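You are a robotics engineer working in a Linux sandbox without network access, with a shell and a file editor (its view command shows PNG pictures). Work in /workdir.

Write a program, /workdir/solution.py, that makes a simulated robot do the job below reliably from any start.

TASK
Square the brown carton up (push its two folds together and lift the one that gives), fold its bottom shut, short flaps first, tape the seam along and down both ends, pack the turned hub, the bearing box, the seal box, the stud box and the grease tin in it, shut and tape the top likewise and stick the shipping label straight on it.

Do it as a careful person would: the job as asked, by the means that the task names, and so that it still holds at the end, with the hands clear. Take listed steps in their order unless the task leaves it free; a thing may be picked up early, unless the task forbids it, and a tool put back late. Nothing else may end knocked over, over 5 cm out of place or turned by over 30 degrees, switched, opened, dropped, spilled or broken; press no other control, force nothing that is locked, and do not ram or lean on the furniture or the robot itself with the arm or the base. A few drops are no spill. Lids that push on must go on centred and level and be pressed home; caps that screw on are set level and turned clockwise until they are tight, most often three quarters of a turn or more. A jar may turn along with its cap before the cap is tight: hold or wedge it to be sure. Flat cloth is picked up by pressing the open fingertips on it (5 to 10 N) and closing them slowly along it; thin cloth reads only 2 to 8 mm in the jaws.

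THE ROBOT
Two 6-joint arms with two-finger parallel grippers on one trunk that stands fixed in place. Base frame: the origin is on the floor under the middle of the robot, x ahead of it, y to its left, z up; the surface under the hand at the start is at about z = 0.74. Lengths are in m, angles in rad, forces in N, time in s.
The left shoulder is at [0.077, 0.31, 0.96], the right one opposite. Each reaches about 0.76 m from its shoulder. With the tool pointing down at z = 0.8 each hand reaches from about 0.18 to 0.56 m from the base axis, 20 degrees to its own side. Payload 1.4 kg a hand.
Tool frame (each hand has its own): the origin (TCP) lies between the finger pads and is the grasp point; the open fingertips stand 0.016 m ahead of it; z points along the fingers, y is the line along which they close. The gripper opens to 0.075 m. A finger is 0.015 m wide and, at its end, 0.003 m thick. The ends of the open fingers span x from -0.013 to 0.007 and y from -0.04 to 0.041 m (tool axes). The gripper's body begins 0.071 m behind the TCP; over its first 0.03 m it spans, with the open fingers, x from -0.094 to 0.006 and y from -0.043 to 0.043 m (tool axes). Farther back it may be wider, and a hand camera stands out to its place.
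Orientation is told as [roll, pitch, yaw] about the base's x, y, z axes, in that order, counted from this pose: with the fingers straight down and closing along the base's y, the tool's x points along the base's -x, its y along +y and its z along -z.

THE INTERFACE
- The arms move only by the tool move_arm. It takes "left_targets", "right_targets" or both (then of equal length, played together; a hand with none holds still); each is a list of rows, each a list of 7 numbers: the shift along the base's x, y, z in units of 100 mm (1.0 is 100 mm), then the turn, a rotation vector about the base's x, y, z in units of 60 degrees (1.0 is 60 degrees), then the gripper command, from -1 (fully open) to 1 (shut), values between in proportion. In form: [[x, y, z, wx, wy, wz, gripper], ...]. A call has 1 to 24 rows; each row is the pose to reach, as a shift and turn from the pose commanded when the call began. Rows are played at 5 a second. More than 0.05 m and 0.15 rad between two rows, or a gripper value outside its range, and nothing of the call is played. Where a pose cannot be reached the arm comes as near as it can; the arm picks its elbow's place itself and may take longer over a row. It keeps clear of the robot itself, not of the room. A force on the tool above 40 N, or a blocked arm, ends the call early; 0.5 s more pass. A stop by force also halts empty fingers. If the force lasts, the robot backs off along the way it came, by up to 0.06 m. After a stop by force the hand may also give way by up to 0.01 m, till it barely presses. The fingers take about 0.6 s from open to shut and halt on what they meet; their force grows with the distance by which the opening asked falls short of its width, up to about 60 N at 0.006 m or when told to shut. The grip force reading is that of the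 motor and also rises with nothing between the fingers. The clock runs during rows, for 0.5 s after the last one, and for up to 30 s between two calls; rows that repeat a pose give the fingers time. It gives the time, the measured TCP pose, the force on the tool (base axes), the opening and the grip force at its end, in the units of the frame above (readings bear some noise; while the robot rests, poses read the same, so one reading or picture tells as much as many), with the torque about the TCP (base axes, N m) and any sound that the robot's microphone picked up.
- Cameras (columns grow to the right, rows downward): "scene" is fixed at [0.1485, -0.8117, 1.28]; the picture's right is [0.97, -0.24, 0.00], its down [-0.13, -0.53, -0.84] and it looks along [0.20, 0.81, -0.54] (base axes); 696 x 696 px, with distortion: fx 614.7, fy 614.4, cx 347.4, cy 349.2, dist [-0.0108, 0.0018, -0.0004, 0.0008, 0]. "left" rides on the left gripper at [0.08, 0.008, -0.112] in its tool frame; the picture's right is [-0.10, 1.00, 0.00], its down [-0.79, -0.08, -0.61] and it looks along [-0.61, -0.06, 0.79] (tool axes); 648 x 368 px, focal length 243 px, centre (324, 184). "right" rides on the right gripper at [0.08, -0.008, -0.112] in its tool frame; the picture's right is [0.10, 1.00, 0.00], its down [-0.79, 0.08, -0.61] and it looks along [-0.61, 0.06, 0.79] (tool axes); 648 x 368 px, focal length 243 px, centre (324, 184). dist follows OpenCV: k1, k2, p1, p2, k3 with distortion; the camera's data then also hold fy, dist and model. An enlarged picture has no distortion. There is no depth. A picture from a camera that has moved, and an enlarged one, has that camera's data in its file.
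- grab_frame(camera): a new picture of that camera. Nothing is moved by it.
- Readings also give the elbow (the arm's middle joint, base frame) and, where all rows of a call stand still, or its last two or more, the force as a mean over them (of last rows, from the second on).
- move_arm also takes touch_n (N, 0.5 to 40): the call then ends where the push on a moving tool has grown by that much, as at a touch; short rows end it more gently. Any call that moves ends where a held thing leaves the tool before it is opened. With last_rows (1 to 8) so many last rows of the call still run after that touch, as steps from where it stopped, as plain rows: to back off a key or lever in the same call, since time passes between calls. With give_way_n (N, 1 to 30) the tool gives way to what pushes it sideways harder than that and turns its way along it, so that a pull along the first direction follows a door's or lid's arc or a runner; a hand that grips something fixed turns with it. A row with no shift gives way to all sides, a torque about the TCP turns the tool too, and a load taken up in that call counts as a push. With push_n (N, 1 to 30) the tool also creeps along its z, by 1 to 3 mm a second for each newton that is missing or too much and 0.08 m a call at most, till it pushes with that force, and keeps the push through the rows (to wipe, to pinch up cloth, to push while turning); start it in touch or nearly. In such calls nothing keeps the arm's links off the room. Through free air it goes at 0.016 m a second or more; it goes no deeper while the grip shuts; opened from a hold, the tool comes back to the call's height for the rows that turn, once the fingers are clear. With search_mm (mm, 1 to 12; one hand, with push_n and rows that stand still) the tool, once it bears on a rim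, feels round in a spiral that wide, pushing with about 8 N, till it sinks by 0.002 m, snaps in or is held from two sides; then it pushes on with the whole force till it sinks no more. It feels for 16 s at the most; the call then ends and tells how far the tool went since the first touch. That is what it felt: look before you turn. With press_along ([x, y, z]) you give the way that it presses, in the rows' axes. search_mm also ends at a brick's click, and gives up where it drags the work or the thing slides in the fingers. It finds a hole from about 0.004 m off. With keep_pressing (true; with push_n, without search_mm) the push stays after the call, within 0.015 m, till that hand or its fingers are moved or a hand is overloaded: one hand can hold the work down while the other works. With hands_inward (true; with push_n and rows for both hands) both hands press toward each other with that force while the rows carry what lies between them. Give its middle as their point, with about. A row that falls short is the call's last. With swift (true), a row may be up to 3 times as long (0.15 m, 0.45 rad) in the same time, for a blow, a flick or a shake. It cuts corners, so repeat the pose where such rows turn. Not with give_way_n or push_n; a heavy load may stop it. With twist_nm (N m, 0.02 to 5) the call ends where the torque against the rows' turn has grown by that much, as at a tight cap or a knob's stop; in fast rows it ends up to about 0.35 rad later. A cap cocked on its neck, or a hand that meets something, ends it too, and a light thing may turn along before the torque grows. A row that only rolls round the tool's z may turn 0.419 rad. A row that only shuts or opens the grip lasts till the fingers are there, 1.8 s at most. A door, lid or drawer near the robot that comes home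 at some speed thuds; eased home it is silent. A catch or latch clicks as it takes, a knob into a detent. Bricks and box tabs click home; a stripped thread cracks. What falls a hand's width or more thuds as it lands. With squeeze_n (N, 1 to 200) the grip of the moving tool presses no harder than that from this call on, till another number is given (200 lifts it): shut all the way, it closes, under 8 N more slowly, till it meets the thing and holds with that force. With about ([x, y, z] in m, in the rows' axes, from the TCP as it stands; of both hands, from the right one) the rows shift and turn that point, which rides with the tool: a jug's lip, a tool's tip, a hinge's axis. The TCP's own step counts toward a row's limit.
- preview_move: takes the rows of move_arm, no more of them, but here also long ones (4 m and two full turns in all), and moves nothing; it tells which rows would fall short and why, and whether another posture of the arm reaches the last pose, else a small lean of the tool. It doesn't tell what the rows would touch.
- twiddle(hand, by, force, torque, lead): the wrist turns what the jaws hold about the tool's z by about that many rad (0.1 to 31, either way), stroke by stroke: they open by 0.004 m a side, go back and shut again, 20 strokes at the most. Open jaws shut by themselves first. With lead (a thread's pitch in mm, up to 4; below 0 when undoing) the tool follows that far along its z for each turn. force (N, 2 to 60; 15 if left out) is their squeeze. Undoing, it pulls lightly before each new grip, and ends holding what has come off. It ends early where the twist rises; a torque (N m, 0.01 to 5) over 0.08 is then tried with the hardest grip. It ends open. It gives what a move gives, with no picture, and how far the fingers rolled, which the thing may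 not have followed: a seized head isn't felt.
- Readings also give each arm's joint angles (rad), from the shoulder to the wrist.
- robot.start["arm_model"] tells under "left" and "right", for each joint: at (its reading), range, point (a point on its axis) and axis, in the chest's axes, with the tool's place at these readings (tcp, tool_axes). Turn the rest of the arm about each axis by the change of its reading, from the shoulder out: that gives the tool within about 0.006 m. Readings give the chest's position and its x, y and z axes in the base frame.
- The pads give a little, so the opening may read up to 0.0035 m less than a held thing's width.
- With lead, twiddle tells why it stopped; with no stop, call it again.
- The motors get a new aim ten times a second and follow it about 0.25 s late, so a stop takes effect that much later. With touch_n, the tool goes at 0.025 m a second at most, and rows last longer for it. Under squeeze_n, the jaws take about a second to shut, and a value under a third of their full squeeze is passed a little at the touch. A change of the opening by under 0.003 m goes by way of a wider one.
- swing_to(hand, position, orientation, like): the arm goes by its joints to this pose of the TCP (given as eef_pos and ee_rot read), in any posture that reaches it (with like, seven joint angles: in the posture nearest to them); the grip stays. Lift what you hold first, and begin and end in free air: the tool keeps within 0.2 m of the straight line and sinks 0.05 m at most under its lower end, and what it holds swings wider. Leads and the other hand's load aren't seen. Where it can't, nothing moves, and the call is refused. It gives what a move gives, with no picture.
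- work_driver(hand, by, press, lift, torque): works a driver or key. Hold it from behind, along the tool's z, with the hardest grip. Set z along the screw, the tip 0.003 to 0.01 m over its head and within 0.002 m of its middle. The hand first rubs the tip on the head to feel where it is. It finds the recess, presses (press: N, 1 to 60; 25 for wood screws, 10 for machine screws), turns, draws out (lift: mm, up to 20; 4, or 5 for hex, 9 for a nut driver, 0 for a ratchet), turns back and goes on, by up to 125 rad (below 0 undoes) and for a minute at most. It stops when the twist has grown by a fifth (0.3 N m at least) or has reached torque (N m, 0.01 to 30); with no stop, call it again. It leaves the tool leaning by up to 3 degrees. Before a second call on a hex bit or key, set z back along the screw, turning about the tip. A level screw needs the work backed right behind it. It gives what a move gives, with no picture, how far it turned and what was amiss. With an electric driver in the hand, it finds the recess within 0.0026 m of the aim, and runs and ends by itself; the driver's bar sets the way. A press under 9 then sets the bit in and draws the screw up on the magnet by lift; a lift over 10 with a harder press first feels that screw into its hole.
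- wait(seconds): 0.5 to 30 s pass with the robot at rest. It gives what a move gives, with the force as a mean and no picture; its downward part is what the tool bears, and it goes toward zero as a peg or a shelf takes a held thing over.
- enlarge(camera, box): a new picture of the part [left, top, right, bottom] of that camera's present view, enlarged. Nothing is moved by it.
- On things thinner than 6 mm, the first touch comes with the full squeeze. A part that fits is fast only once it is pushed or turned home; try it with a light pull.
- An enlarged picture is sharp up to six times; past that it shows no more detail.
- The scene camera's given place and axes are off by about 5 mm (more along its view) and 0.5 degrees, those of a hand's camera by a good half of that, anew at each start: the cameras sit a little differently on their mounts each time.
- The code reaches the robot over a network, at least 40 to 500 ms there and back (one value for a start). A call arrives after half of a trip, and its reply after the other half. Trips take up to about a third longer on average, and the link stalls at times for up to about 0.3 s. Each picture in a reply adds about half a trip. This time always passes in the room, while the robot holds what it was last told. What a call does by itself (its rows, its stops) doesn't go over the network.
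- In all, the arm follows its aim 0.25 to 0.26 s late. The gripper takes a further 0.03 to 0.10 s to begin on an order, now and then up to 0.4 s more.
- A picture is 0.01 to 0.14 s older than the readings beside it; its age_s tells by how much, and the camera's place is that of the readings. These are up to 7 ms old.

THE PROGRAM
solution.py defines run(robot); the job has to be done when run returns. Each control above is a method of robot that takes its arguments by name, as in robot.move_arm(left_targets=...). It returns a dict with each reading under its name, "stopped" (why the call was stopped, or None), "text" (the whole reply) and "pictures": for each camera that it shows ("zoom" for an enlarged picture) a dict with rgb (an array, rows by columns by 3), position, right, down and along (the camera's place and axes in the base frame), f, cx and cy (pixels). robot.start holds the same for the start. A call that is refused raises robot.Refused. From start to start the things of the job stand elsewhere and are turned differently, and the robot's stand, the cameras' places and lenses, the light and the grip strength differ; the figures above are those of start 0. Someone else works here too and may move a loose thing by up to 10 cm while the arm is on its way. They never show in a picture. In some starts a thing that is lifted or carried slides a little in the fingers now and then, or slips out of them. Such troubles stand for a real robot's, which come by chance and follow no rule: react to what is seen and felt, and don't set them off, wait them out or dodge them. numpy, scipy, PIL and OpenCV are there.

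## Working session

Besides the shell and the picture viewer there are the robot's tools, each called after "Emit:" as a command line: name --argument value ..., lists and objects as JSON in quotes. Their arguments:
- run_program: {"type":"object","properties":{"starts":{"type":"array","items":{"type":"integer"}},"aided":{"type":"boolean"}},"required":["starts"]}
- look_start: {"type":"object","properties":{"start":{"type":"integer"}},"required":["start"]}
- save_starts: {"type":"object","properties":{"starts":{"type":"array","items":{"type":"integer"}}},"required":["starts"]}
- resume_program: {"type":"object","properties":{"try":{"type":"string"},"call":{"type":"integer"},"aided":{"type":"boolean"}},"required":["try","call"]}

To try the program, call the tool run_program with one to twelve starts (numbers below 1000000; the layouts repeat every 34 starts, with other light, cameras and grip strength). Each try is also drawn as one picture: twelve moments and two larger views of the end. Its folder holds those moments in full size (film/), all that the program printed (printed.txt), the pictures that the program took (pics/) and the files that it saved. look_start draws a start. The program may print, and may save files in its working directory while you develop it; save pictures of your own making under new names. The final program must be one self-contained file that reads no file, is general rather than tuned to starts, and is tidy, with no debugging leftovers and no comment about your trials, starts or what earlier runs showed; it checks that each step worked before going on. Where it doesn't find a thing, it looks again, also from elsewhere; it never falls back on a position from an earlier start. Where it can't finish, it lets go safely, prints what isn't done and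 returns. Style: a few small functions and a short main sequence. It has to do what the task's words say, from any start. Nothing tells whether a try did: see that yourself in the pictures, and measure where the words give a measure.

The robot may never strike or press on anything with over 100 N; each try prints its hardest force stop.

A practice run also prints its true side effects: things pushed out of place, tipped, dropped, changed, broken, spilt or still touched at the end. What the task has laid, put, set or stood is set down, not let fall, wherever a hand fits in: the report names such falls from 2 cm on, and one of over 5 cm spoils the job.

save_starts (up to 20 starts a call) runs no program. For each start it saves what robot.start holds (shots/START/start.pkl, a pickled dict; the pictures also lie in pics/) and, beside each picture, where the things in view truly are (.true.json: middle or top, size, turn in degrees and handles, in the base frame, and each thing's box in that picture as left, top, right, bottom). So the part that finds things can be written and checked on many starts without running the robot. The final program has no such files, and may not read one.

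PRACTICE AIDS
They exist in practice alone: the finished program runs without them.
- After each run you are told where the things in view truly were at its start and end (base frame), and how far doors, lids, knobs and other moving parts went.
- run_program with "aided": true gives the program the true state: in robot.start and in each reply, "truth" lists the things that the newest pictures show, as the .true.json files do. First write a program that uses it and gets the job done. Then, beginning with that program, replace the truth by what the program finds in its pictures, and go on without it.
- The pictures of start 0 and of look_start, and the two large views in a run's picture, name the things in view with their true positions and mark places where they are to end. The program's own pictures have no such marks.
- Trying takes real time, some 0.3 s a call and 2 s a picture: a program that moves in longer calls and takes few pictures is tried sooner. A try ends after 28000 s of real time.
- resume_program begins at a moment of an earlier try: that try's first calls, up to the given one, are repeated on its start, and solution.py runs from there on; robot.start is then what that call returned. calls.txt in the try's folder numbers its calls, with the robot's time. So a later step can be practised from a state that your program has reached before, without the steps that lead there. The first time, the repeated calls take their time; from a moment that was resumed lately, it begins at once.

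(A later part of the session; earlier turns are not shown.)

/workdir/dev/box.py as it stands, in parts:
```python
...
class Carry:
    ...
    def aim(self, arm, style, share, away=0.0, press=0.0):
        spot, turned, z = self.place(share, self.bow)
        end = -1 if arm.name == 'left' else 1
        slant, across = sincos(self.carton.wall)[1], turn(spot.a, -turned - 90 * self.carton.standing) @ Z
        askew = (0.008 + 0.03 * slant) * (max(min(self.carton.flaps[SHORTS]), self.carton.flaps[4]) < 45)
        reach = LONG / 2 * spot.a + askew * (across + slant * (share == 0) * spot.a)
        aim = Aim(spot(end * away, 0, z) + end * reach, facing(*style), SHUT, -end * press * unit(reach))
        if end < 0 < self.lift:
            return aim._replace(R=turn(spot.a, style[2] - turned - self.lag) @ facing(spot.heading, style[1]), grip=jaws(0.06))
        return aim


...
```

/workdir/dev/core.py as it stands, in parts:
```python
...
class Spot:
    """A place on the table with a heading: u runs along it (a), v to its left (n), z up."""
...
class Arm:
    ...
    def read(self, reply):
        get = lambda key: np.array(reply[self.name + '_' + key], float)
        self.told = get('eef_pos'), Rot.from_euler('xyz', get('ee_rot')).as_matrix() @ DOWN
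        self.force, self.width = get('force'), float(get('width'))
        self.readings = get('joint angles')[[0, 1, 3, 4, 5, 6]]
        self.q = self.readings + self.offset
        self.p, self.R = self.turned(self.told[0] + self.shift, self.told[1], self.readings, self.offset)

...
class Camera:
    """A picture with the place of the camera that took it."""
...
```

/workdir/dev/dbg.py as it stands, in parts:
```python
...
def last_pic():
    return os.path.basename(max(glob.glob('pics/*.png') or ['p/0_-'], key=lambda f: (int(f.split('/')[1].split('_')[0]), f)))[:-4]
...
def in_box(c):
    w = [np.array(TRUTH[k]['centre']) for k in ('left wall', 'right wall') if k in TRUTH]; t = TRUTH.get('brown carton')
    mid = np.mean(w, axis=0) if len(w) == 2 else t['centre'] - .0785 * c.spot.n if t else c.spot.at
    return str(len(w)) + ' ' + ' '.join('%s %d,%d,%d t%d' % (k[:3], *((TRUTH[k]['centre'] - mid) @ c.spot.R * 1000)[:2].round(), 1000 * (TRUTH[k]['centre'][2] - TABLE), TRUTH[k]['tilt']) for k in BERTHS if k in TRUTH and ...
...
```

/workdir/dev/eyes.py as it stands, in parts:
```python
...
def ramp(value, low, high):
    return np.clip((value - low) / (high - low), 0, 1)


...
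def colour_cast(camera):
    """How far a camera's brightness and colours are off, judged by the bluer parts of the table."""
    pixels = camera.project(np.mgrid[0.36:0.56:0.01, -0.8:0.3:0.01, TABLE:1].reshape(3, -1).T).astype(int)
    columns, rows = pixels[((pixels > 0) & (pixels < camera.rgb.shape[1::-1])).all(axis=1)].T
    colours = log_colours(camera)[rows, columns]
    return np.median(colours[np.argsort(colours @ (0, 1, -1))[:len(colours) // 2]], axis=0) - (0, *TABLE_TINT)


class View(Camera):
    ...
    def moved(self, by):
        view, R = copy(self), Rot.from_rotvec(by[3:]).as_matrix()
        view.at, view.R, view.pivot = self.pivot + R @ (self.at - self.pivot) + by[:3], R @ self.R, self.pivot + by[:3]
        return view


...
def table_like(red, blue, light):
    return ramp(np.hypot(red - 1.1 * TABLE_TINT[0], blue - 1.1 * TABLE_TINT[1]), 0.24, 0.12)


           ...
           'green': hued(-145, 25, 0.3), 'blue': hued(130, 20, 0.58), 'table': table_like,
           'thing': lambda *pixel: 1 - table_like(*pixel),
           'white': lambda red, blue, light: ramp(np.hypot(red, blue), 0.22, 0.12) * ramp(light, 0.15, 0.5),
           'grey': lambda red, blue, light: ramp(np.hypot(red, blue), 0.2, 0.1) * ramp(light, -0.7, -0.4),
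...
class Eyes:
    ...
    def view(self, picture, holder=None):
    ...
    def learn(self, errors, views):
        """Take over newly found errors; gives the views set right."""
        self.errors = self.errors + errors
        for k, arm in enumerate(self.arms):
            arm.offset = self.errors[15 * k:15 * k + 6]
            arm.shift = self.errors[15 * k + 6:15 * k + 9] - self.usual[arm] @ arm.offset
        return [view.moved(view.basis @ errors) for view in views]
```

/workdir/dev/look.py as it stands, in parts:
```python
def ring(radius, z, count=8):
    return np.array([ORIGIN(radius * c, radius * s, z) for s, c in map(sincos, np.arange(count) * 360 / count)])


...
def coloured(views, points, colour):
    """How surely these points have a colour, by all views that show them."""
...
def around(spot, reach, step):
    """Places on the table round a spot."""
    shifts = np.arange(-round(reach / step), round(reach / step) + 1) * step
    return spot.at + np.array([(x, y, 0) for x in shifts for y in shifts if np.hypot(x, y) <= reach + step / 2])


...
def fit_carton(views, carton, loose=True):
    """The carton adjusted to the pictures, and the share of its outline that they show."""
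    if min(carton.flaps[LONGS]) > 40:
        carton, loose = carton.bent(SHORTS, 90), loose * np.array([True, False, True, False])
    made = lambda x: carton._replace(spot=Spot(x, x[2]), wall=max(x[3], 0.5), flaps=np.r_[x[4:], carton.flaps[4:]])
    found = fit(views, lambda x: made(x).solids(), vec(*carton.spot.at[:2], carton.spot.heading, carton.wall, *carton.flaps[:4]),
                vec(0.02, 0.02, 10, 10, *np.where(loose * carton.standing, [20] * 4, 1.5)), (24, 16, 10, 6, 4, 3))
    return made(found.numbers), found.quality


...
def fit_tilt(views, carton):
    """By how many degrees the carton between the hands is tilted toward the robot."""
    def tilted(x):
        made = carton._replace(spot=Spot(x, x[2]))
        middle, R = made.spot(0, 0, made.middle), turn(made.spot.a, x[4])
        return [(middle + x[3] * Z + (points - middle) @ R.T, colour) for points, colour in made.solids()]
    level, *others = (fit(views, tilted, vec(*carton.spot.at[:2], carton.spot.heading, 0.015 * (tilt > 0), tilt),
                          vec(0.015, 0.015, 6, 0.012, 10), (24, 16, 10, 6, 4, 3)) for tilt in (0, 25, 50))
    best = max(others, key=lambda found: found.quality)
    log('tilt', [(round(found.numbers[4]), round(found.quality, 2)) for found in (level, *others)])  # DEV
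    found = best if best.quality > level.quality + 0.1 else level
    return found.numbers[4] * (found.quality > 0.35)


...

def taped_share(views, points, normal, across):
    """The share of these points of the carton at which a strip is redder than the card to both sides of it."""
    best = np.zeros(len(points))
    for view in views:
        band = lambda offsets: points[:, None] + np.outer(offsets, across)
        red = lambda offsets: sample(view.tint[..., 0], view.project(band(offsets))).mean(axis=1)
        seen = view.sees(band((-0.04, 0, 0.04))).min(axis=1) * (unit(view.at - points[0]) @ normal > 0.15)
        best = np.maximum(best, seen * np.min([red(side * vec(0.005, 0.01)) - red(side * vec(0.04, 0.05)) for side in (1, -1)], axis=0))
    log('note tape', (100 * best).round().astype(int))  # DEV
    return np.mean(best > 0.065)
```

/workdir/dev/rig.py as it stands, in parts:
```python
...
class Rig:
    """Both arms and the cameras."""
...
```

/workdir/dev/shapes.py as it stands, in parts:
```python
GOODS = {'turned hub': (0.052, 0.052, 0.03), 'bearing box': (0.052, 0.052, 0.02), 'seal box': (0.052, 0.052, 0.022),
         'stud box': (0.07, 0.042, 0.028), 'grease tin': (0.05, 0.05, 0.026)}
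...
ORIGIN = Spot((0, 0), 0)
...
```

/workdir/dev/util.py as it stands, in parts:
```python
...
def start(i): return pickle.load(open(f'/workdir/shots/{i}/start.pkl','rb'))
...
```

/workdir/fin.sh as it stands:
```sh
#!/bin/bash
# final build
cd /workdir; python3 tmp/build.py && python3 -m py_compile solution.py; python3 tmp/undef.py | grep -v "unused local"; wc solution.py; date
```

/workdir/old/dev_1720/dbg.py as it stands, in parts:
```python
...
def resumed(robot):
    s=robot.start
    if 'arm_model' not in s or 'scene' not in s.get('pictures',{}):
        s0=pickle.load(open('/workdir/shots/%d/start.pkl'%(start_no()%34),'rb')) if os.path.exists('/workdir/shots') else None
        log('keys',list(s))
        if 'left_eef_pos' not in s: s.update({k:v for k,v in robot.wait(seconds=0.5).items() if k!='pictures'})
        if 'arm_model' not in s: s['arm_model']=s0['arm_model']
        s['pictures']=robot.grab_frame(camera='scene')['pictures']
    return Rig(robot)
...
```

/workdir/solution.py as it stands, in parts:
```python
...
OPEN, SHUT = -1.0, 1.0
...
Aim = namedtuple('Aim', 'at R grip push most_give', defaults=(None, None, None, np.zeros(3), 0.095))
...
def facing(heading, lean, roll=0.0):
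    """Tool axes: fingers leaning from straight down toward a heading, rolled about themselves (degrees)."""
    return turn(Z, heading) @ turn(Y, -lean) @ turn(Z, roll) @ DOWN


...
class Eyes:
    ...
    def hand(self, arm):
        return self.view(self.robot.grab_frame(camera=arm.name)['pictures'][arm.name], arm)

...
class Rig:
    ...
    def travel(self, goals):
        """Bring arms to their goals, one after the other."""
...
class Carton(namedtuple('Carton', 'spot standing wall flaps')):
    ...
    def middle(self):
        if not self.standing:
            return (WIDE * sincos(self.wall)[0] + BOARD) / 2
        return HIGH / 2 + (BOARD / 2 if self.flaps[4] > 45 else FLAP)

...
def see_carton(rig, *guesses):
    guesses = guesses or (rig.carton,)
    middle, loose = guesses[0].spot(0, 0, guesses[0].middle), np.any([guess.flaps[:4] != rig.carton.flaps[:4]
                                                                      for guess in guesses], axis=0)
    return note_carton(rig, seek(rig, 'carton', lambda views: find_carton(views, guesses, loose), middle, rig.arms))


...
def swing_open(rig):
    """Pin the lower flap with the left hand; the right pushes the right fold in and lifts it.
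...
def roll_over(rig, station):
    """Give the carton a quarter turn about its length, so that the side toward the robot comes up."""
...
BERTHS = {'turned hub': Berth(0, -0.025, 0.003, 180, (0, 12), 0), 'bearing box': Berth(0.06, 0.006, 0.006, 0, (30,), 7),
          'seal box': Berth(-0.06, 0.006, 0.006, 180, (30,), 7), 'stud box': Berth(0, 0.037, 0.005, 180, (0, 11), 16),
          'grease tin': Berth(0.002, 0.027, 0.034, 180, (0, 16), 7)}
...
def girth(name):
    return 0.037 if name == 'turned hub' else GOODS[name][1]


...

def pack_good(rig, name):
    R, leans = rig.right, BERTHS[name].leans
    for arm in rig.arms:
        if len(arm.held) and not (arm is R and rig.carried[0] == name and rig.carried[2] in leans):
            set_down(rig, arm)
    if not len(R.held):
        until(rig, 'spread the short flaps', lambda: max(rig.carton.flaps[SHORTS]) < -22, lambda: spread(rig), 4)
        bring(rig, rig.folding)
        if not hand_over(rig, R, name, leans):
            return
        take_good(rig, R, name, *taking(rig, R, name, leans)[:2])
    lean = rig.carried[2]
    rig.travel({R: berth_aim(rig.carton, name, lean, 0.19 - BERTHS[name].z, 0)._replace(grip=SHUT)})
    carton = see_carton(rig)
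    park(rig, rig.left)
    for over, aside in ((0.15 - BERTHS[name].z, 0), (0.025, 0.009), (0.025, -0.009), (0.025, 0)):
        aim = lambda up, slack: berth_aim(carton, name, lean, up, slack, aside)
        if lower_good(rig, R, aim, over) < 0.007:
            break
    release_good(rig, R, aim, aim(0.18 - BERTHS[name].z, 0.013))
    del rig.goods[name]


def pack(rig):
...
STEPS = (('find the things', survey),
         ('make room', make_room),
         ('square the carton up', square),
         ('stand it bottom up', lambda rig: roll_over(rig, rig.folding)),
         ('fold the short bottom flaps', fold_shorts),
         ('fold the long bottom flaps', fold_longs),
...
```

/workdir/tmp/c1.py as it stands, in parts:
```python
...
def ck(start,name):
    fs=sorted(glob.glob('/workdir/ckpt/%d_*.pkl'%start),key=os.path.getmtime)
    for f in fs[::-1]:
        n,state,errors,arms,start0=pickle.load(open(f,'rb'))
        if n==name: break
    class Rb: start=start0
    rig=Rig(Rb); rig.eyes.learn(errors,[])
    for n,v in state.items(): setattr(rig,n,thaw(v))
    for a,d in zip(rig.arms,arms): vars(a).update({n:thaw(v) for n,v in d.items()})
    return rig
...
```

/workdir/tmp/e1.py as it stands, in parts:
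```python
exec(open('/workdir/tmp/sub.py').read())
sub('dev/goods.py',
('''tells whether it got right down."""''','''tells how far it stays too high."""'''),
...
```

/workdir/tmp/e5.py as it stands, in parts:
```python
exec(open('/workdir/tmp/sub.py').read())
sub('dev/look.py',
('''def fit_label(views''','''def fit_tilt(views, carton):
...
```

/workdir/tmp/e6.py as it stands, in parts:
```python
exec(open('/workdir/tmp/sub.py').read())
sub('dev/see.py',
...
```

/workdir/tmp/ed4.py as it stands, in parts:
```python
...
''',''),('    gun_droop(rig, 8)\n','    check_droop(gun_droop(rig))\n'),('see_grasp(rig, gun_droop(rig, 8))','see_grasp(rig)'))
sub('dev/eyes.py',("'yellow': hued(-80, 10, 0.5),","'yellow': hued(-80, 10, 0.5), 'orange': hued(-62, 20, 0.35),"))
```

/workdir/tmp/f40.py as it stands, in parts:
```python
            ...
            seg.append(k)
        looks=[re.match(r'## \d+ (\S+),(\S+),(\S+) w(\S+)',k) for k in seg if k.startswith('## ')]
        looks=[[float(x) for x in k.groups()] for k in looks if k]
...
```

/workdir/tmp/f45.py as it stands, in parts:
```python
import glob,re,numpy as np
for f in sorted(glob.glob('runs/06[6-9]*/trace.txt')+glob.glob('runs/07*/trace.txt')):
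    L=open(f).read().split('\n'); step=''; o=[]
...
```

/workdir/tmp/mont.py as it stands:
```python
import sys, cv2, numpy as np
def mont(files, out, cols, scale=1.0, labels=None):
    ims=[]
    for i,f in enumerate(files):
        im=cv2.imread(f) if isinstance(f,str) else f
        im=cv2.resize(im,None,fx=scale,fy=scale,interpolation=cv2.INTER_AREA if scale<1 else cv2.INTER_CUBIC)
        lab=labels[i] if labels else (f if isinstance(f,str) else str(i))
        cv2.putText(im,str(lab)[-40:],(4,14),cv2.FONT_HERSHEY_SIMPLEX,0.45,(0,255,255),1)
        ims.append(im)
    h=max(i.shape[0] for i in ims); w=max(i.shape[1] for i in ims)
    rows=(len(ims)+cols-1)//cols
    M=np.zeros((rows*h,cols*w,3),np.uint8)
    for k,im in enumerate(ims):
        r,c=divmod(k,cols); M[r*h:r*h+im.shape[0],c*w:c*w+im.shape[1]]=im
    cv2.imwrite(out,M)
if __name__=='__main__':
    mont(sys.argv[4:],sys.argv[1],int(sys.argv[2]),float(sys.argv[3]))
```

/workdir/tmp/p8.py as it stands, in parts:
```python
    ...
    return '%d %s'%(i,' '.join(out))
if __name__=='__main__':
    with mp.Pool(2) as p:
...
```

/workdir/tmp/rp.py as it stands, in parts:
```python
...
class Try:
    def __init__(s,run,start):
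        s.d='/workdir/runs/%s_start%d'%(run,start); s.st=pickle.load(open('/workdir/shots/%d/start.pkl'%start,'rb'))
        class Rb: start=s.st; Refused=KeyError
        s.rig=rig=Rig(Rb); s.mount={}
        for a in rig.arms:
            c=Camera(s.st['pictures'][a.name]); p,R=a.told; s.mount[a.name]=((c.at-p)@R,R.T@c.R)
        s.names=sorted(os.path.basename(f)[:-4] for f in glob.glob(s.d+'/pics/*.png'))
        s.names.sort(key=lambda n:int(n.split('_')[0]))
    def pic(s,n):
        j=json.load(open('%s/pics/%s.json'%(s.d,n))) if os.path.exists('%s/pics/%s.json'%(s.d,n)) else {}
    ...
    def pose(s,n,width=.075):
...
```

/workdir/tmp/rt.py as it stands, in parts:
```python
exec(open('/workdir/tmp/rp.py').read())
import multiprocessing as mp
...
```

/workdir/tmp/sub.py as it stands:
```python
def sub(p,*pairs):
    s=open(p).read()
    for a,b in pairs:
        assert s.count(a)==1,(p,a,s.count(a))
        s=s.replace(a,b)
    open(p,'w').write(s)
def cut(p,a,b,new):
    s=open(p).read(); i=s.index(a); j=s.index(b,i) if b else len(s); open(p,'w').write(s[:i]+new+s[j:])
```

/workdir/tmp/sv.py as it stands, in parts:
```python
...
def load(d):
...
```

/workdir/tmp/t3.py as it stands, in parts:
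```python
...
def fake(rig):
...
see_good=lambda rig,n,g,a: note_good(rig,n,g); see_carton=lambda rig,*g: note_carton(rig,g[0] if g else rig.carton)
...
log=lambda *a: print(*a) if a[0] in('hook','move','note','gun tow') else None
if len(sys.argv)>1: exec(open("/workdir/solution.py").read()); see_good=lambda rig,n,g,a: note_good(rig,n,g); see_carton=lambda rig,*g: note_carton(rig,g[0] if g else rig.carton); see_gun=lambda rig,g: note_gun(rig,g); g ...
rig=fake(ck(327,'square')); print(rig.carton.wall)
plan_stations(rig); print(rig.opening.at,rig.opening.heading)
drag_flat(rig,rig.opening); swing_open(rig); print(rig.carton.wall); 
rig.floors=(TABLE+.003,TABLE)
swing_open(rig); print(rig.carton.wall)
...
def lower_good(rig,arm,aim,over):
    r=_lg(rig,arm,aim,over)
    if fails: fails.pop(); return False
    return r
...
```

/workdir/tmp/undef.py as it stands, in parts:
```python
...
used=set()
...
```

View /workdir/tmp/m.png

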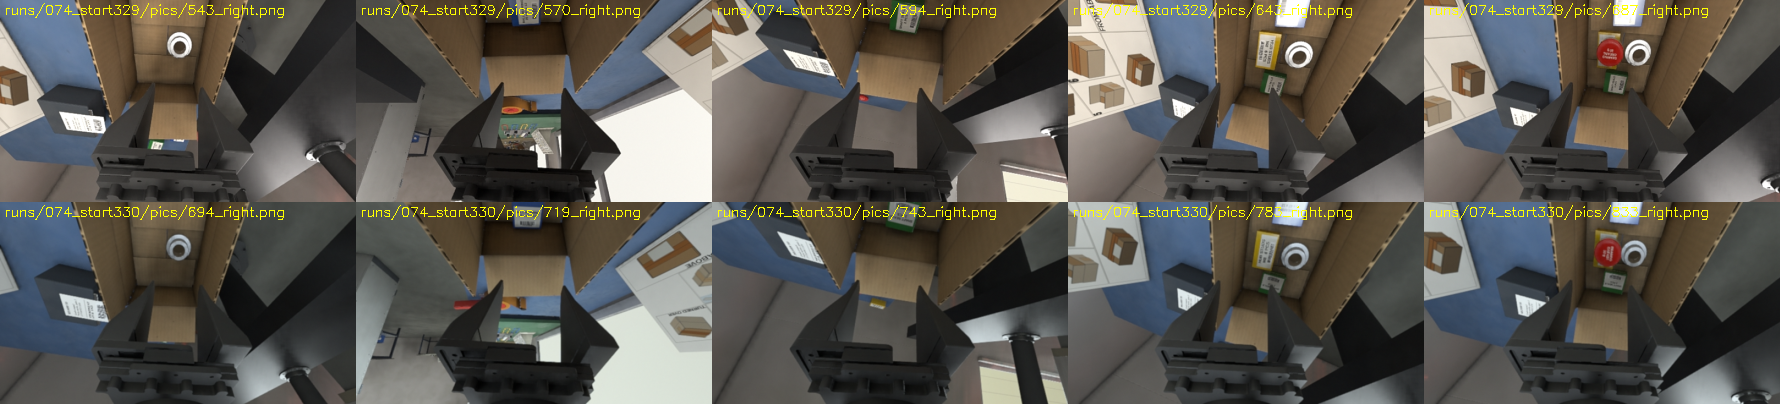

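```bash
cd /workdir; cat tmp/c1.py | head -24; cat > tmp/e7.py <<'EOF'
exec(open('/workdir/tmp/sub.py').read())
sub('dev/look.py',
('''def taped_share(''','''def covered_share(view, name, berth, z):
    """How surely a good is seen near a berth at a height: there the card, or the box under the tin, is covered."""
    top = around(berth, 0.02, 0.005)[:, None] + ring(0.012, z + GOODS[name][2]) - ORIGIN.at
    return coloured([view], top, 'red' if name == 'grease tin' else 'unlike card').mean(axis=1).max()


def taped_share('''))
sub('dev/eyes.py',
("""           'thing': lambda *pixel: 1 - table_like(*pixel),
""","""           'thing': lambda *pixel: 1 - table_like(*pixel), 'unlike card': lambda red, blue, light: ramp(red - blue, 0.4, 0.25),
"""))
EOF
python3 tmp/e7.py; cat > tmp/gb.py <<'EOF'
exec(open('/workdir/tmp/rp.py').read())
import multiprocessing as mp
def one(d):
    try:
        s=int(d.split('start')[1]); cks=glob.glob('ckpt/%d_*.pkl'%s); 
        if not cks: return []
        T=Try.__new__(Try); T.d=d; T.st=pickle.load(open('shots/%d/start.pkl'%(s%34),'rb'))
        own={n:T.pic('000_'+n) for n in ('left','right','scene')}
        class Rb: start=T.st
        rig=T.rig=Rig(Rb); ck=pickle.load(open(cks[0],'rb')); st=ck[4]; T.mount={}
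        rig.eyes.casts={n:colour_cast(Camera(p)) for n,p in own.items()}
        for a in rig.arms: c=Camera(T.st['pictures'][a.name]); p,R=a.told; T.mount[a.name]=((c.at-p)@R,R.T@c.R)
        rig.eyes.learn(ck[2],[]); out=[]; k=0; names=list(BERTHS)
        for l in open(d+'/trace.txt'):
            m=re.match(r'## \d+ (\S+),(\S+),(\S+) w',l)
            if m: spot=Spot((float(m[1]),float(m[2])),float(m[3]))
            m=re.match(r'shot (\d+_right) [0-2] ',l)
            if m and k<5:
                T.pose(m[1],girth(names[k])+.013); v=rig.eyes.view(T.pic(m[1]),rig.right)
                sc=lambda n: covered_share(v,n,spot.moved(1.25*BERTHS[n].u,BERTHS[n].v),BERTHS[n].z)
                out.append((d[5:],m[1],names[k],sc(names[k]),{n:sc(n) for n in names[k+1:]})); k+=1
        return out
    except Exception as e: print(d,repr(e)); return []
if __name__=='__main__':
    ds=[os.path.dirname(f) for f in sorted(glob.glob('runs/0[67]*/trace.txt'))][-60:]
    with mp.Pool(2) as p: R=sum(p.map(one,ds),[])
    for n in BERTHS:
        P=sorted((round(float(r[3]),2),r[0],r[1]) for r in R if r[2]==n); N=sorted(r[4][n] for r in R if n in r[4])
        print(n,len(P),P[:4],'median',P[len(P)//2][0],'neg',np.round(N[::-1][:6],2),np.round(np.median(N),2) if N else '')
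EOF
time OMP_NUM_THREADS=1 python3 tmp/gb.py 2>&1 | tail -12
```

```text
exec(open('/workdir/tmp/off.py').read())
def ck(start,name):
    fs=sorted(glob.glob('/workdir/ckpt/%d_*.pkl'%start),key=os.path.getmtime)
    for f in fs[::-1]:
        n,state,errors,arms,start0=pickle.load(open(f,'rb'))
        if n==name: break
    class Rb: start=start0
    rig=Rig(Rb); rig.eyes.learn(errors,[])
    for n,v in state.items(): setattr(rig,n,thaw(v))
    for a,d in zip(rig.arms,arms): vars(a).update({n:thaw(v) for n,v in d.items()})
    return rig
def thaw(v):
    return {k: thaw(x) for k, x in v.items()} if isinstance(v, dict) else v[1] if v[0] == 'v' else list(map(thaw, v[1:])) if v[0] == 'L' else Spot(*v[1:]) if v[0] == 'Spot' else tuple(map(thaw, v[1:])) if v[0] == 'T' else globals()[v[0]](*map(thaw, v[1:]))
[ WARN:0@3.323] global loadsave.cpp:275 findDecoder imread_('runs/069_start269/pics/000_left.png'): can't open/read file: check file path/integrity
[ WARN:0@3.324] global loadsave.cpp:275 findDecoder imread_('runs/070_start269/pics/000_left.png'): can't open/read file: check file path/integrity
[ WARN:0@3.325] global loadsave.cpp:275 findDecoder imread_('runs/071_start264/pics/000_left.png'): can't open/read file: check file path/integrity
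runs/066_start204 TypeError("'NoneType' object is not subscriptable")
runs/069_start269 TypeError("'NoneType' object is not subscriptable")
runs/070_start269 TypeError("'NoneType' object is not subscriptable")
runs/071_start264 TypeError("'NoneType' object is not subscriptable")
turned hub 32 [(0.59, '074_start310', '637_right'), (0.6, '067_start233', '513_right'), (0.6, '074_start325', '535_right'), (0.61, '068_start270', '712_right')] median 0.66 neg [] 
bearing box 32 [(0.77, '065_start204', '655_right'), (0.77, '065_start229', '590_right'), (0.77, '067_start233', '557_right'), (0.77, '067_start234', '540_right')] median 0.77 neg [0. 0. 0. 0. 0. 0.] 0.0
seal box 31 [(0.67, '074_start326', '753_right'), (0.77, '065_start204', '677_right'), (0.77, '065_start229', '632_right'), (0.77, '067_start233', '601_right')] median 0.77 neg [0.05 0.04 0.   0.   0.   0.  ] 0.0
stud box 31 [(0.7, '074_start326', '815_right'), (0.77, '065_start204', '718_right'), (0.77, '065_start229', '674_right'), (0.77, '067_start233', '643_right')] median 0.77 neg [0.18 0.02 0.01 0.01 0.01 0.01] 0.0
grease tin 29 [(0.75, '074_start312', '954_right'), (0.76, '067_start234', '680_right'), (0.76, '072_start290', '759_right'), (0.76, '074_start308', '831_right')] median 0.77 neg [0. 0. 0. 0. 0. 0.] 0.0
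real	0m7.137s
user	0m10.560s
sys	0m0.652s
```

```bash
cd /workdir; cat > tmp/e8.py <<'EOF'
exec(open('/workdir/tmp/sub.py').read())
sub('dev/look.py',
('''def covered_share(view, name, berth, z):
    """How surely a good is seen near a berth at a height: there the card, or the box under the tin, is covered."""
    top = around(berth, 0.02, 0.005)[:, None] + ring''','''def covered_share(view, name, places, z):
    """How surely a good is seen on one of some places in the carton, where it hides the card or the box under it."""
    top = places[:, None] + ring'''))
sub('dev/goods.py',
('''def pack_good(rig, name):''','''def is_packed(rig, name):
    """Whether a good is seen at its berth; in doubt it is looked for from over the carton's middle."""
    R, (u, v, z) = rig.right, BERTHS[name][:3]
    seen = lambda reach: covered_share(rig.eyes.hand(R), name, around(rig.carton.spot.moved(1.25 * u, v), reach, 0.005), z) > 0.3
    if seen(0.02):
        return True
    rig.travel({R: Aim(rig.carton.spot(0, 0, 0.21), facing(rig.carton.spot.heading + 180, 8), OPEN)})
    see_carton(rig)
    return seen(0.03)


def pack_good(rig, name):'''),
('''    del rig.goods[name]
    rig.eyes.hand(R); log('shot', last_pic(), in_box(carton))  # DEV
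''','''    if is_packed(rig, name):
        del rig.goods[name]
    else:
        see_good(rig, name, rig.goods[name], R)
'''))
s=open('tmp/t3.py').read()
s=s.replace("rig=fake(ck(327,'square')); print","_ck=ck\ndef ck(*a): r=_ck(*a); r.barred=[]; return r\ntl=iter([35,25,0]+[0]*20); fit_tilt=lambda *a: next(tl); cs=iter([0,1,0,0]+[1]*20); covered_share=lambda *a: next(cs)\nrig=fake(ck(327,'square')); print")
s=s.replace("swing_open(rig); print(rig.carton.wall)\nrig=fake(ck(312,'tape'))","swing_open(rig); print(rig.carton.wall); roll_over(rig,rig.folding); print('rolled',rig.carton.standing)\nrig=fake(ck(312,'tape'))")
s=s.replace("fails.pop(); return False","fails.pop(); return .02")
open('tmp/t3.py','w').write(s)
EOF
python3 tmp/e8.py; ./fin.sh; OMP_NUM_THREADS=1 python3 tmp/t3.py final 2>&1 | grep -v "cmd " | cut -c1-200; cp solution.py old/final_0935.py; sed -n '/^def carry/,/^def bring/p' solution.py; tail -16 solution.py
```

```text
unused ['run']
  2554  15695 124561 solution.py
1.9314821974175003
[ 0.43 -0.29  0.74] -120.0
12
75
The carton lags 35 degrees behind the hand and is turned further.
The carton lags 25 degrees behind the hand and is turned further.
rolled True
hold
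hold
taped [1, 1, 1, 1, 1, 1]
stowed {'stud box': array([0.48, 0.18]), 'seal box': array([0.38, 0.15]), 'bearing box': array([0.4 , 0.24]), 'grease tin': array([0.62, 0.03]), 'turned hub': array([0.36, 0.06])}
packed {}
ok
label ok
flare ok
def carry(rig, goal):
    way, force = Carry(rig, rig.carton, goal), 4.5 if rig.goods else 7
    if way.ease < 0.03:
        way = max(way, Carry(rig, rig.carton, goal, False), key=lambda each: each.ease)
    both = lambda steps, **how: rig.follow({arm: [way.aim(arm, style, *s) for s in steps]
                                            for arm, style in way.styles.items()}, **how)
    move = lambda *shares: both([(share, 0, force) for share in shares], speed=0.1, spin=0.5, hold=1)
    way.carton = arrive(rig, {arm: way.aim(arm, style, 0, way.away) for arm, style in way.styles.items()})
    both([(0, 0.02)])
    rig.settle(*rig.arms)
    both([(0, 0.002), (0, 0, force)], speed=0.04, hold=1)
    try:
        move(*np.linspace(0, 1, 19)[1:])
        while way.roll and way.lag < 45 and (tilt := fit_tilt(near_views(rig, goal.spot(0, 0, goal.middle),
                                                                         rig.arms), goal)) > 18:
            print(f'The carton lags {tilt:.0f} degrees behind the hand and is turned further.')
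            move(0.83)
            way.lag = min(way.lag + tilt, 45)
            move(0.83, 1)
        both([(1, 0.002), (1, way.away)], speed=0.05)
    except Upset as trouble:
        print(f'Interrupted while carrying the carton: {trouble}.')
        withdraw(rig)
    see_carton(rig, goal, way.carton)


def bring(rig, station, within=0.03):
         ('fold the short top flaps', fold_shorts),
         ('fold the long top flaps', fold_longs),
         ('tape the top', tape),
         ('stick the label on', stick_label),
         ('put the tape gun back', put_gun_back))


def run(robot):
    rig, undone = Rig(robot), [task for task, _ in STEPS]
    try:
        for task, step in STEPS:
            step(rig)
            undone.remove(task)
    except Exception as trouble:
        print(f'Stopped: {trouble}. Not done: {", ".join(undone)}.')
    let_go(rig)
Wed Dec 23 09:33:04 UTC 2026
```

```bash
cd /workdir; python3 - <<'EOF'
import pickle
s=open('old/final_0935.py').read()
p=pickle.load(open('shots/355/start.pkl','rb'))['left_eef_pos']
s=s.replace("style[2] - turned - self.lag","style[2] - turned * SHARE[0] - self.lag")
s=s.replace("    best = max(others, key=lambda found: found.quality)\n","    best = max(others, key=lambda found: found.quality)\n    print('tilt', [(round(f.numbers[4]), round(float(f.quality), 2)) for f in (level, *others)])\n")
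s=s[:s.index('def run(robot)')]+'''SHARE = [1]
def run(robot):
    rig = Rig(robot)
    if np.linalg.norm(np.array(robot.start['left_eef_pos']) - %r) > 0.003: SHARE[0] = 0.58
    print('share', SHARE)
    for task, step in STEPS[:4]:
        step(rig)
    print('standing', rig.carton.standing, rig.carton.wall)
    raise RuntimeError('throwaway test ends here')
'''%(list(map(float,p)),)
open('solution.py','w').write(s)
EOF
python3 -m py_compile solution.py; grep -c SHARE solution.py
```

```text
4
```

Emit:
run_program --starts '[355,353]'

```text
start 355: the program crashed; ended at 335 s after 173 calls; force stops 0; side effects: none; picture: runs/080_start355/film.png
truly, at the start (base frame, m): brown carton middle [0.438, -0.192, 0.742], turned -60.0 degrees; turned hub middle [0.43, 0.167, 0.755], turned -26.0 degrees; brown carton inside top [0.404, -0.212, 0.818], turned -60.0 degrees; bearing box middle [0.51, 0.074, 0.75], turned 50.0 degrees; seal box middle [0.573, 0.224, 0.751], turned -3.0 degrees; stud box middle [0.415, -0.011, 0.754], turned -107.0 degrees; grease tin middle [0.438, 0.272, 0.753], turned -179.0 degrees; shipping label middle [0.621, 0.076, 0.815], turned -107.0 degrees; brown carton left bottom flap middle [0.354, -0.206, 0.748], turned to 0.0 degrees (shut 90.0, open 0.0); brown carton left wall middle [0.423, -0.166, 0.748], turned to 2.0 degrees (shut 90.0, open 0.0); brown carton front bottom flap middle [0.365, -0.234, 0.742], turned to 0.0 degrees (shut 90.0, open 0.0); brown carton left top flap middle [0.492, -0.126, 0.748], turned to 0.0 degrees (shut 90.0, open 0.0); brown carton front top flap middle [0.51, -0.15, 0.742], turned to 0.0 degrees (shut 90.0, open 0.0); brown carton back bottom flap middle [0.44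, -0.364, 0.751], turned to 0.0 degrees (shut 90.0, open 0.0); brown carton back wall middle [0.513, -0.322, 0.751], turned to 178.0 degrees (shut 90.0, open 0.0); brown carton right bottom flap middle [0.459, -0.388, 0.744], turned to -0.0 degrees (shut 90.0, open 0.0)
truly, at the end (base frame, m): brown carton middle [0.37, -0.191, 0.861], turned -96.0 degrees; turned hub middle [0.43, 0.167, 0.755], turned -26.0 degrees; stud box middle [0.362, 0.098, 0.754], turned 179.0 degrees; grease tin middle [0.438, 0.272, 0.753], turned -179.0 degrees; brown carton right wall middle [0.437, -0.3, 0.861], turned to 93.2 degrees (shut 90.0, open 0.0); brown carton left wall middle [0.458, -0.088, 0.861], turned to 93.2 degrees (shut 90.0, open 0.0); brown carton right bottom flap middle [0.436, -0.3, 0.941], turned to 0.0 degrees (shut 90.0, open 0.0); brown carton left top flap middle [0.458, -0.088, 0.782], turned to 0.1 degrees (shut 90.0, open 0.0); brown carton left bottom flap middle [0.458, -0.088, 0.941], turned to 0.3 degrees (shut 90.0, open 0.0); brown carton right top flap middle [0.436, -0.3, 0.782], turned to -0.0 degrees (shut 90.0, open 0.0); brown carton back wall middle [0.524, -0.197, 0.861], turned to 86.8 degrees (shut 90.0, open 0.0); brown carton back bottom flap middle [0.524, -0.197, 0.945], turned to 0.1 degrees (shut 90.0, open 0.0); brown carton front bottom flap middle [0.371, -0.191, 0.945], turned to 0.5 degrees (shut 90.0, open 0.0); brown carton front top flap middle [0.371, -0.191, 0.778], turned to 1.2 degrees (shut 90.0, open 0.0); brown carton back top flap middle [0.524, -0.197, 0.778], turned to 0.1 degrees (shut 90.0, open 0.0); red tape gun middle [0.417, -0.695, 0.769], turned 20.0 degrees
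truly, parts that move: brown carton left bottom flap turns from 90 (shut) to 0 (open) degrees: 0 at the start, 0 to 0.4 on the way, 0.3 at the end; brown carton left wall turns from 90 (shut) to 0 (open) degrees: 2 at the start, 2 to 97.8 on the way, 93.2 at the end; brown carton front bottom flap turns from 90 (shut) to 0 (open) degrees: 0 at the start, -0.1 to 0.5 on the way, 0.5 at the end; brown carton left top flap turns from 90 (shut) to 0 (open) degrees: 0 at the start, 0 to 0.1 on the way, 0.1 at the end; brown carton front top flap turns from 90 (shut) to 0 (open) degrees: 0 at the start, 0 to 1.2 on the way, 1.2 at the end; brown carton back bottom flap turns from 90 (shut) to 0 (open) degrees: 0 at the start, 0 to 0.1 on the way, 0.1 at the end; brown carton back wall turns from 90 (shut) to 0 (open) degrees: 178 at the start, 45 to 178 on the way, 86.8 at the end; brown carton right bottom flap turns from 90 (shut) to 0 (open) degrees: -0 at the start, -0 to -0 on the way, 0 at the end
share [1]
tilt [(-2, 0.1), (25, 0.05), (58, 0.11)]
tilt [(0, 0.8), (18, 0.13), (49, 0.06)]
standing True 93.56926201265838
Traceback (most recent call last):
  File "solution.py", line 2555, in run
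    raise RuntimeError('throwaway test ends here')
RuntimeError: throwaway test ends here

start 353: the program crashed; ended at 252 s after 170 calls; force stops 0; side effects: none; picture: runs/080_start353/film.png
truly, at the start (base frame, m): brown carton middle [0.377, -0.083, 0.742], turned -87.0 degrees; turned hub middle [0.391, 0.208, 0.755], turned 36.0 degrees; brown carton inside top [0.338, -0.086, 0.818], turned -87.0 degrees; bearing box middle [0.258, 0.042, 0.75], turned -72.0 degrees; seal box middle [0.476, 0.27, 0.751], turned 79.0 degrees; stud box middle [0.335, 0.115, 0.754], turned 94.0 degrees; grease tin middle [0.305, 0.294, 0.753], turned 104.0 degrees; shipping label middle [0.555, 0.121, 0.815], turned -84.0 degrees; brown carton left bottom flap middle [0.296, -0.058, 0.748], turned to 0.0 degrees (shut 90.0, open 0.0); brown carton front bottom flap middle [0.293, -0.088, 0.742], turned to 0.0 degrees (shut 90.0, open 0.0); brown carton left wall middle [0.375, -0.053, 0.748], turned to 2.0 degrees (shut 90.0, open 0.0); brown carton left top flap middle [0.455, -0.049, 0.748], turned to 0.0 degrees (shut 90.0, open 0.0); brown carton back bottom flap middle [0.302, -0.238, 0.751], turned to 0.0 degrees (shut 90.0, open 0.0); brown carton front top flap middle [0.461, -0.079, 0.742], turned to 0.0 degrees (shut 90.0, open 0.0); brown carton back wall middle [0.385, -0.233, 0.751], turned to 178.0 degrees (shut 90.0, open 0.0); brown carton right bottom flap middle [0.307, -0.268, 0.744], turned to -0.0 degrees (shut 90.0, open 0.0)
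truly, at the end (base frame, m): brown carton middle [0.346, -0.181, 0.861], turned -86.0 degrees; turned hub middle [0.391, 0.208, 0.755], turned 36.0 degrees; bearing box middle [0.279, 0.198, 0.75], turned 0.0 degrees; seal box middle [0.476, 0.27, 0.751], turned 79.0 degrees; stud box middle [0.335, 0.115, 0.754], turned 94.0 degrees; grease tin middle [0.305, 0.294, 0.753], turned 104.0 degrees; brown carton right wall middle [0.429, -0.278, 0.861], turned to 94.1 degrees (shut 90.0, open 0.0); brown carton left wall middle [0.415, -0.064, 0.861], turned to 94.1 degrees (shut 90.0, open 0.0); brown carton right bottom flap middle [0.429, -0.278, 0.941], turned to 0.0 degrees (shut 90.0, open 0.0); brown carton left top flap middle [0.415, -0.064, 0.782], turned to -0.3 degrees (shut 90.0, open 0.0); brown carton right top flap middle [0.429, -0.277, 0.782], turned to 0.5 degrees (shut 90.0, open 0.0); brown carton left bottom flap middle [0.416, -0.065, 0.941], turned to 1.4 degrees (shut 90.0, open 0.0); brown carton back wall middle [0.498, -0.161, 0.861], turned to 85.9 degrees (shut 90.0, open 0.0); brown carton front bottom flap middle [0.346, -0.181, 0.945], turned to 0.5 degrees (shut 90.0, open 0.0); brown carton front top flap middle [0.347, -0.181, 0.778], turned to 1.3 degrees (shut 90.0, open 0.0); brown carton back bottom flap middle [0.499, -0.161, 0.945], turned to -1.1 degrees (shut 90.0, open 0.0)
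truly, parts that move: brown carton left bottom flap turns from 90 (shut) to 0 (open) degrees: 0 at the start, 0 to 1.8 on the way, 1.4 at the end; brown carton front bottom flap turns from 90 (shut) to 0 (open) degrees: 0 at the start, -0.8 to 0.5 on the way, 0.5 at the end; brown carton left wall turns from 90 (shut) to 0 (open) degrees: 2 at the start, 2 to 95.2 on the way, 94.1 at the end; brown carton left top flap turns from 90 (shut) to 0 (open) degrees: 0 at the start, -0.3 to 0 on the way, -0.3 at the end; brown carton back bottom flap turns from 90 (shut) to 0 (open) degrees: 0 at the start, -1.1 to 0 on the way, -1.1 at the end; brown carton front top flap turns from 90 (shut) to 0 (open) degrees: 0 at the start, 0 to 1.3 on the way, 1.3 at the end; brown carton back wall turns from 90 (shut) to 0 (open) degrees: 178 at the start, 45 to 178 on the way, 85.9 at the end; brown carton right bottom flap turns from 90 (shut) to 0 (open) degrees: -0 at the start, -0 to -0 on the way, 0 at the end
share [0.58]
tilt [(6, 0.05), (33, 0.67), (36, 0.52)]
The carton lags 33 degrees behind the hand and is turned further.
tilt [(0, 0.61), (11, 0.22), (51, 0.05)]
standing True 94.26106796264096
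Traceback (most recent call last):
  File "solution.py", line 2555, in run
    raise RuntimeError('throwaway test ends here')
RuntimeError: throwaway test ends here
```

```bash
cd /workdir; cp old/final_0935.py solution.py; d=runs/080_start355; fs=$(ls $d/pics/*.png | tail -18); echo $fs | sed 's,runs/080_start355/pics/,,g'; python3 tmp/mont.py tmp/m.png 3 0.62 $(ls $d/pics/*.png | tail -18 | head -9); tail -32 $d/calls.txt | tr '\n' ';'; ls $d/film
```

```text
169_zoom.png 170_left.png 171_right.png 178_zoom.png 179_left.png 180_right.png 182_zoom.png 183_left.png 184_right.png 189_zoom.png 190_left.png 191_right.png 199_zoom.png 200_left.png 201_right.png 203_zoom.png 204_left.png 205_right.png
142 280.1 s grab_frame;143 281.7 s move_arm;144 282.8 s move_arm;145 285.6 s move_arm;146 291.4 s move_arm;147 293.8 s move_arm;148 294.2 s enlarge;149 295.0 s grab_frame;150 295.7 s grab_frame;151 298.9 s move_arm;152 299.3 s enlarge;153 300.1 s grab_frame;154 300.8 s grab_frame;155 307.7 s move_arm;156 309.0 s move_arm;157 311.2 s move_arm;158 311.6 s enlarge;159 312.3 s grab_frame;160 313.0 s grab_frame;161 314.6 s move_arm;162 315.7 s move_arm;163 316.9 s move_arm;164 319.4 s move_arm;165 325.3 s move_arm;166 327.7 s move_arm;167 328.1 s enlarge;168 328.8 s grab_frame;169 329.5 s grab_frame;170 332.5 s move_arm;171 332.9 s enlarge;172 333.6 s grab_frame;173 334.3 s grab_frame;00_0s.png
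01_20s.png
02_39s.png
03_70s.png
04_90s.png
05_109s.png
06_134s.png
07_161s.png
08_194s.png
09_247s.png
10_294s.png
11_335s.png
```

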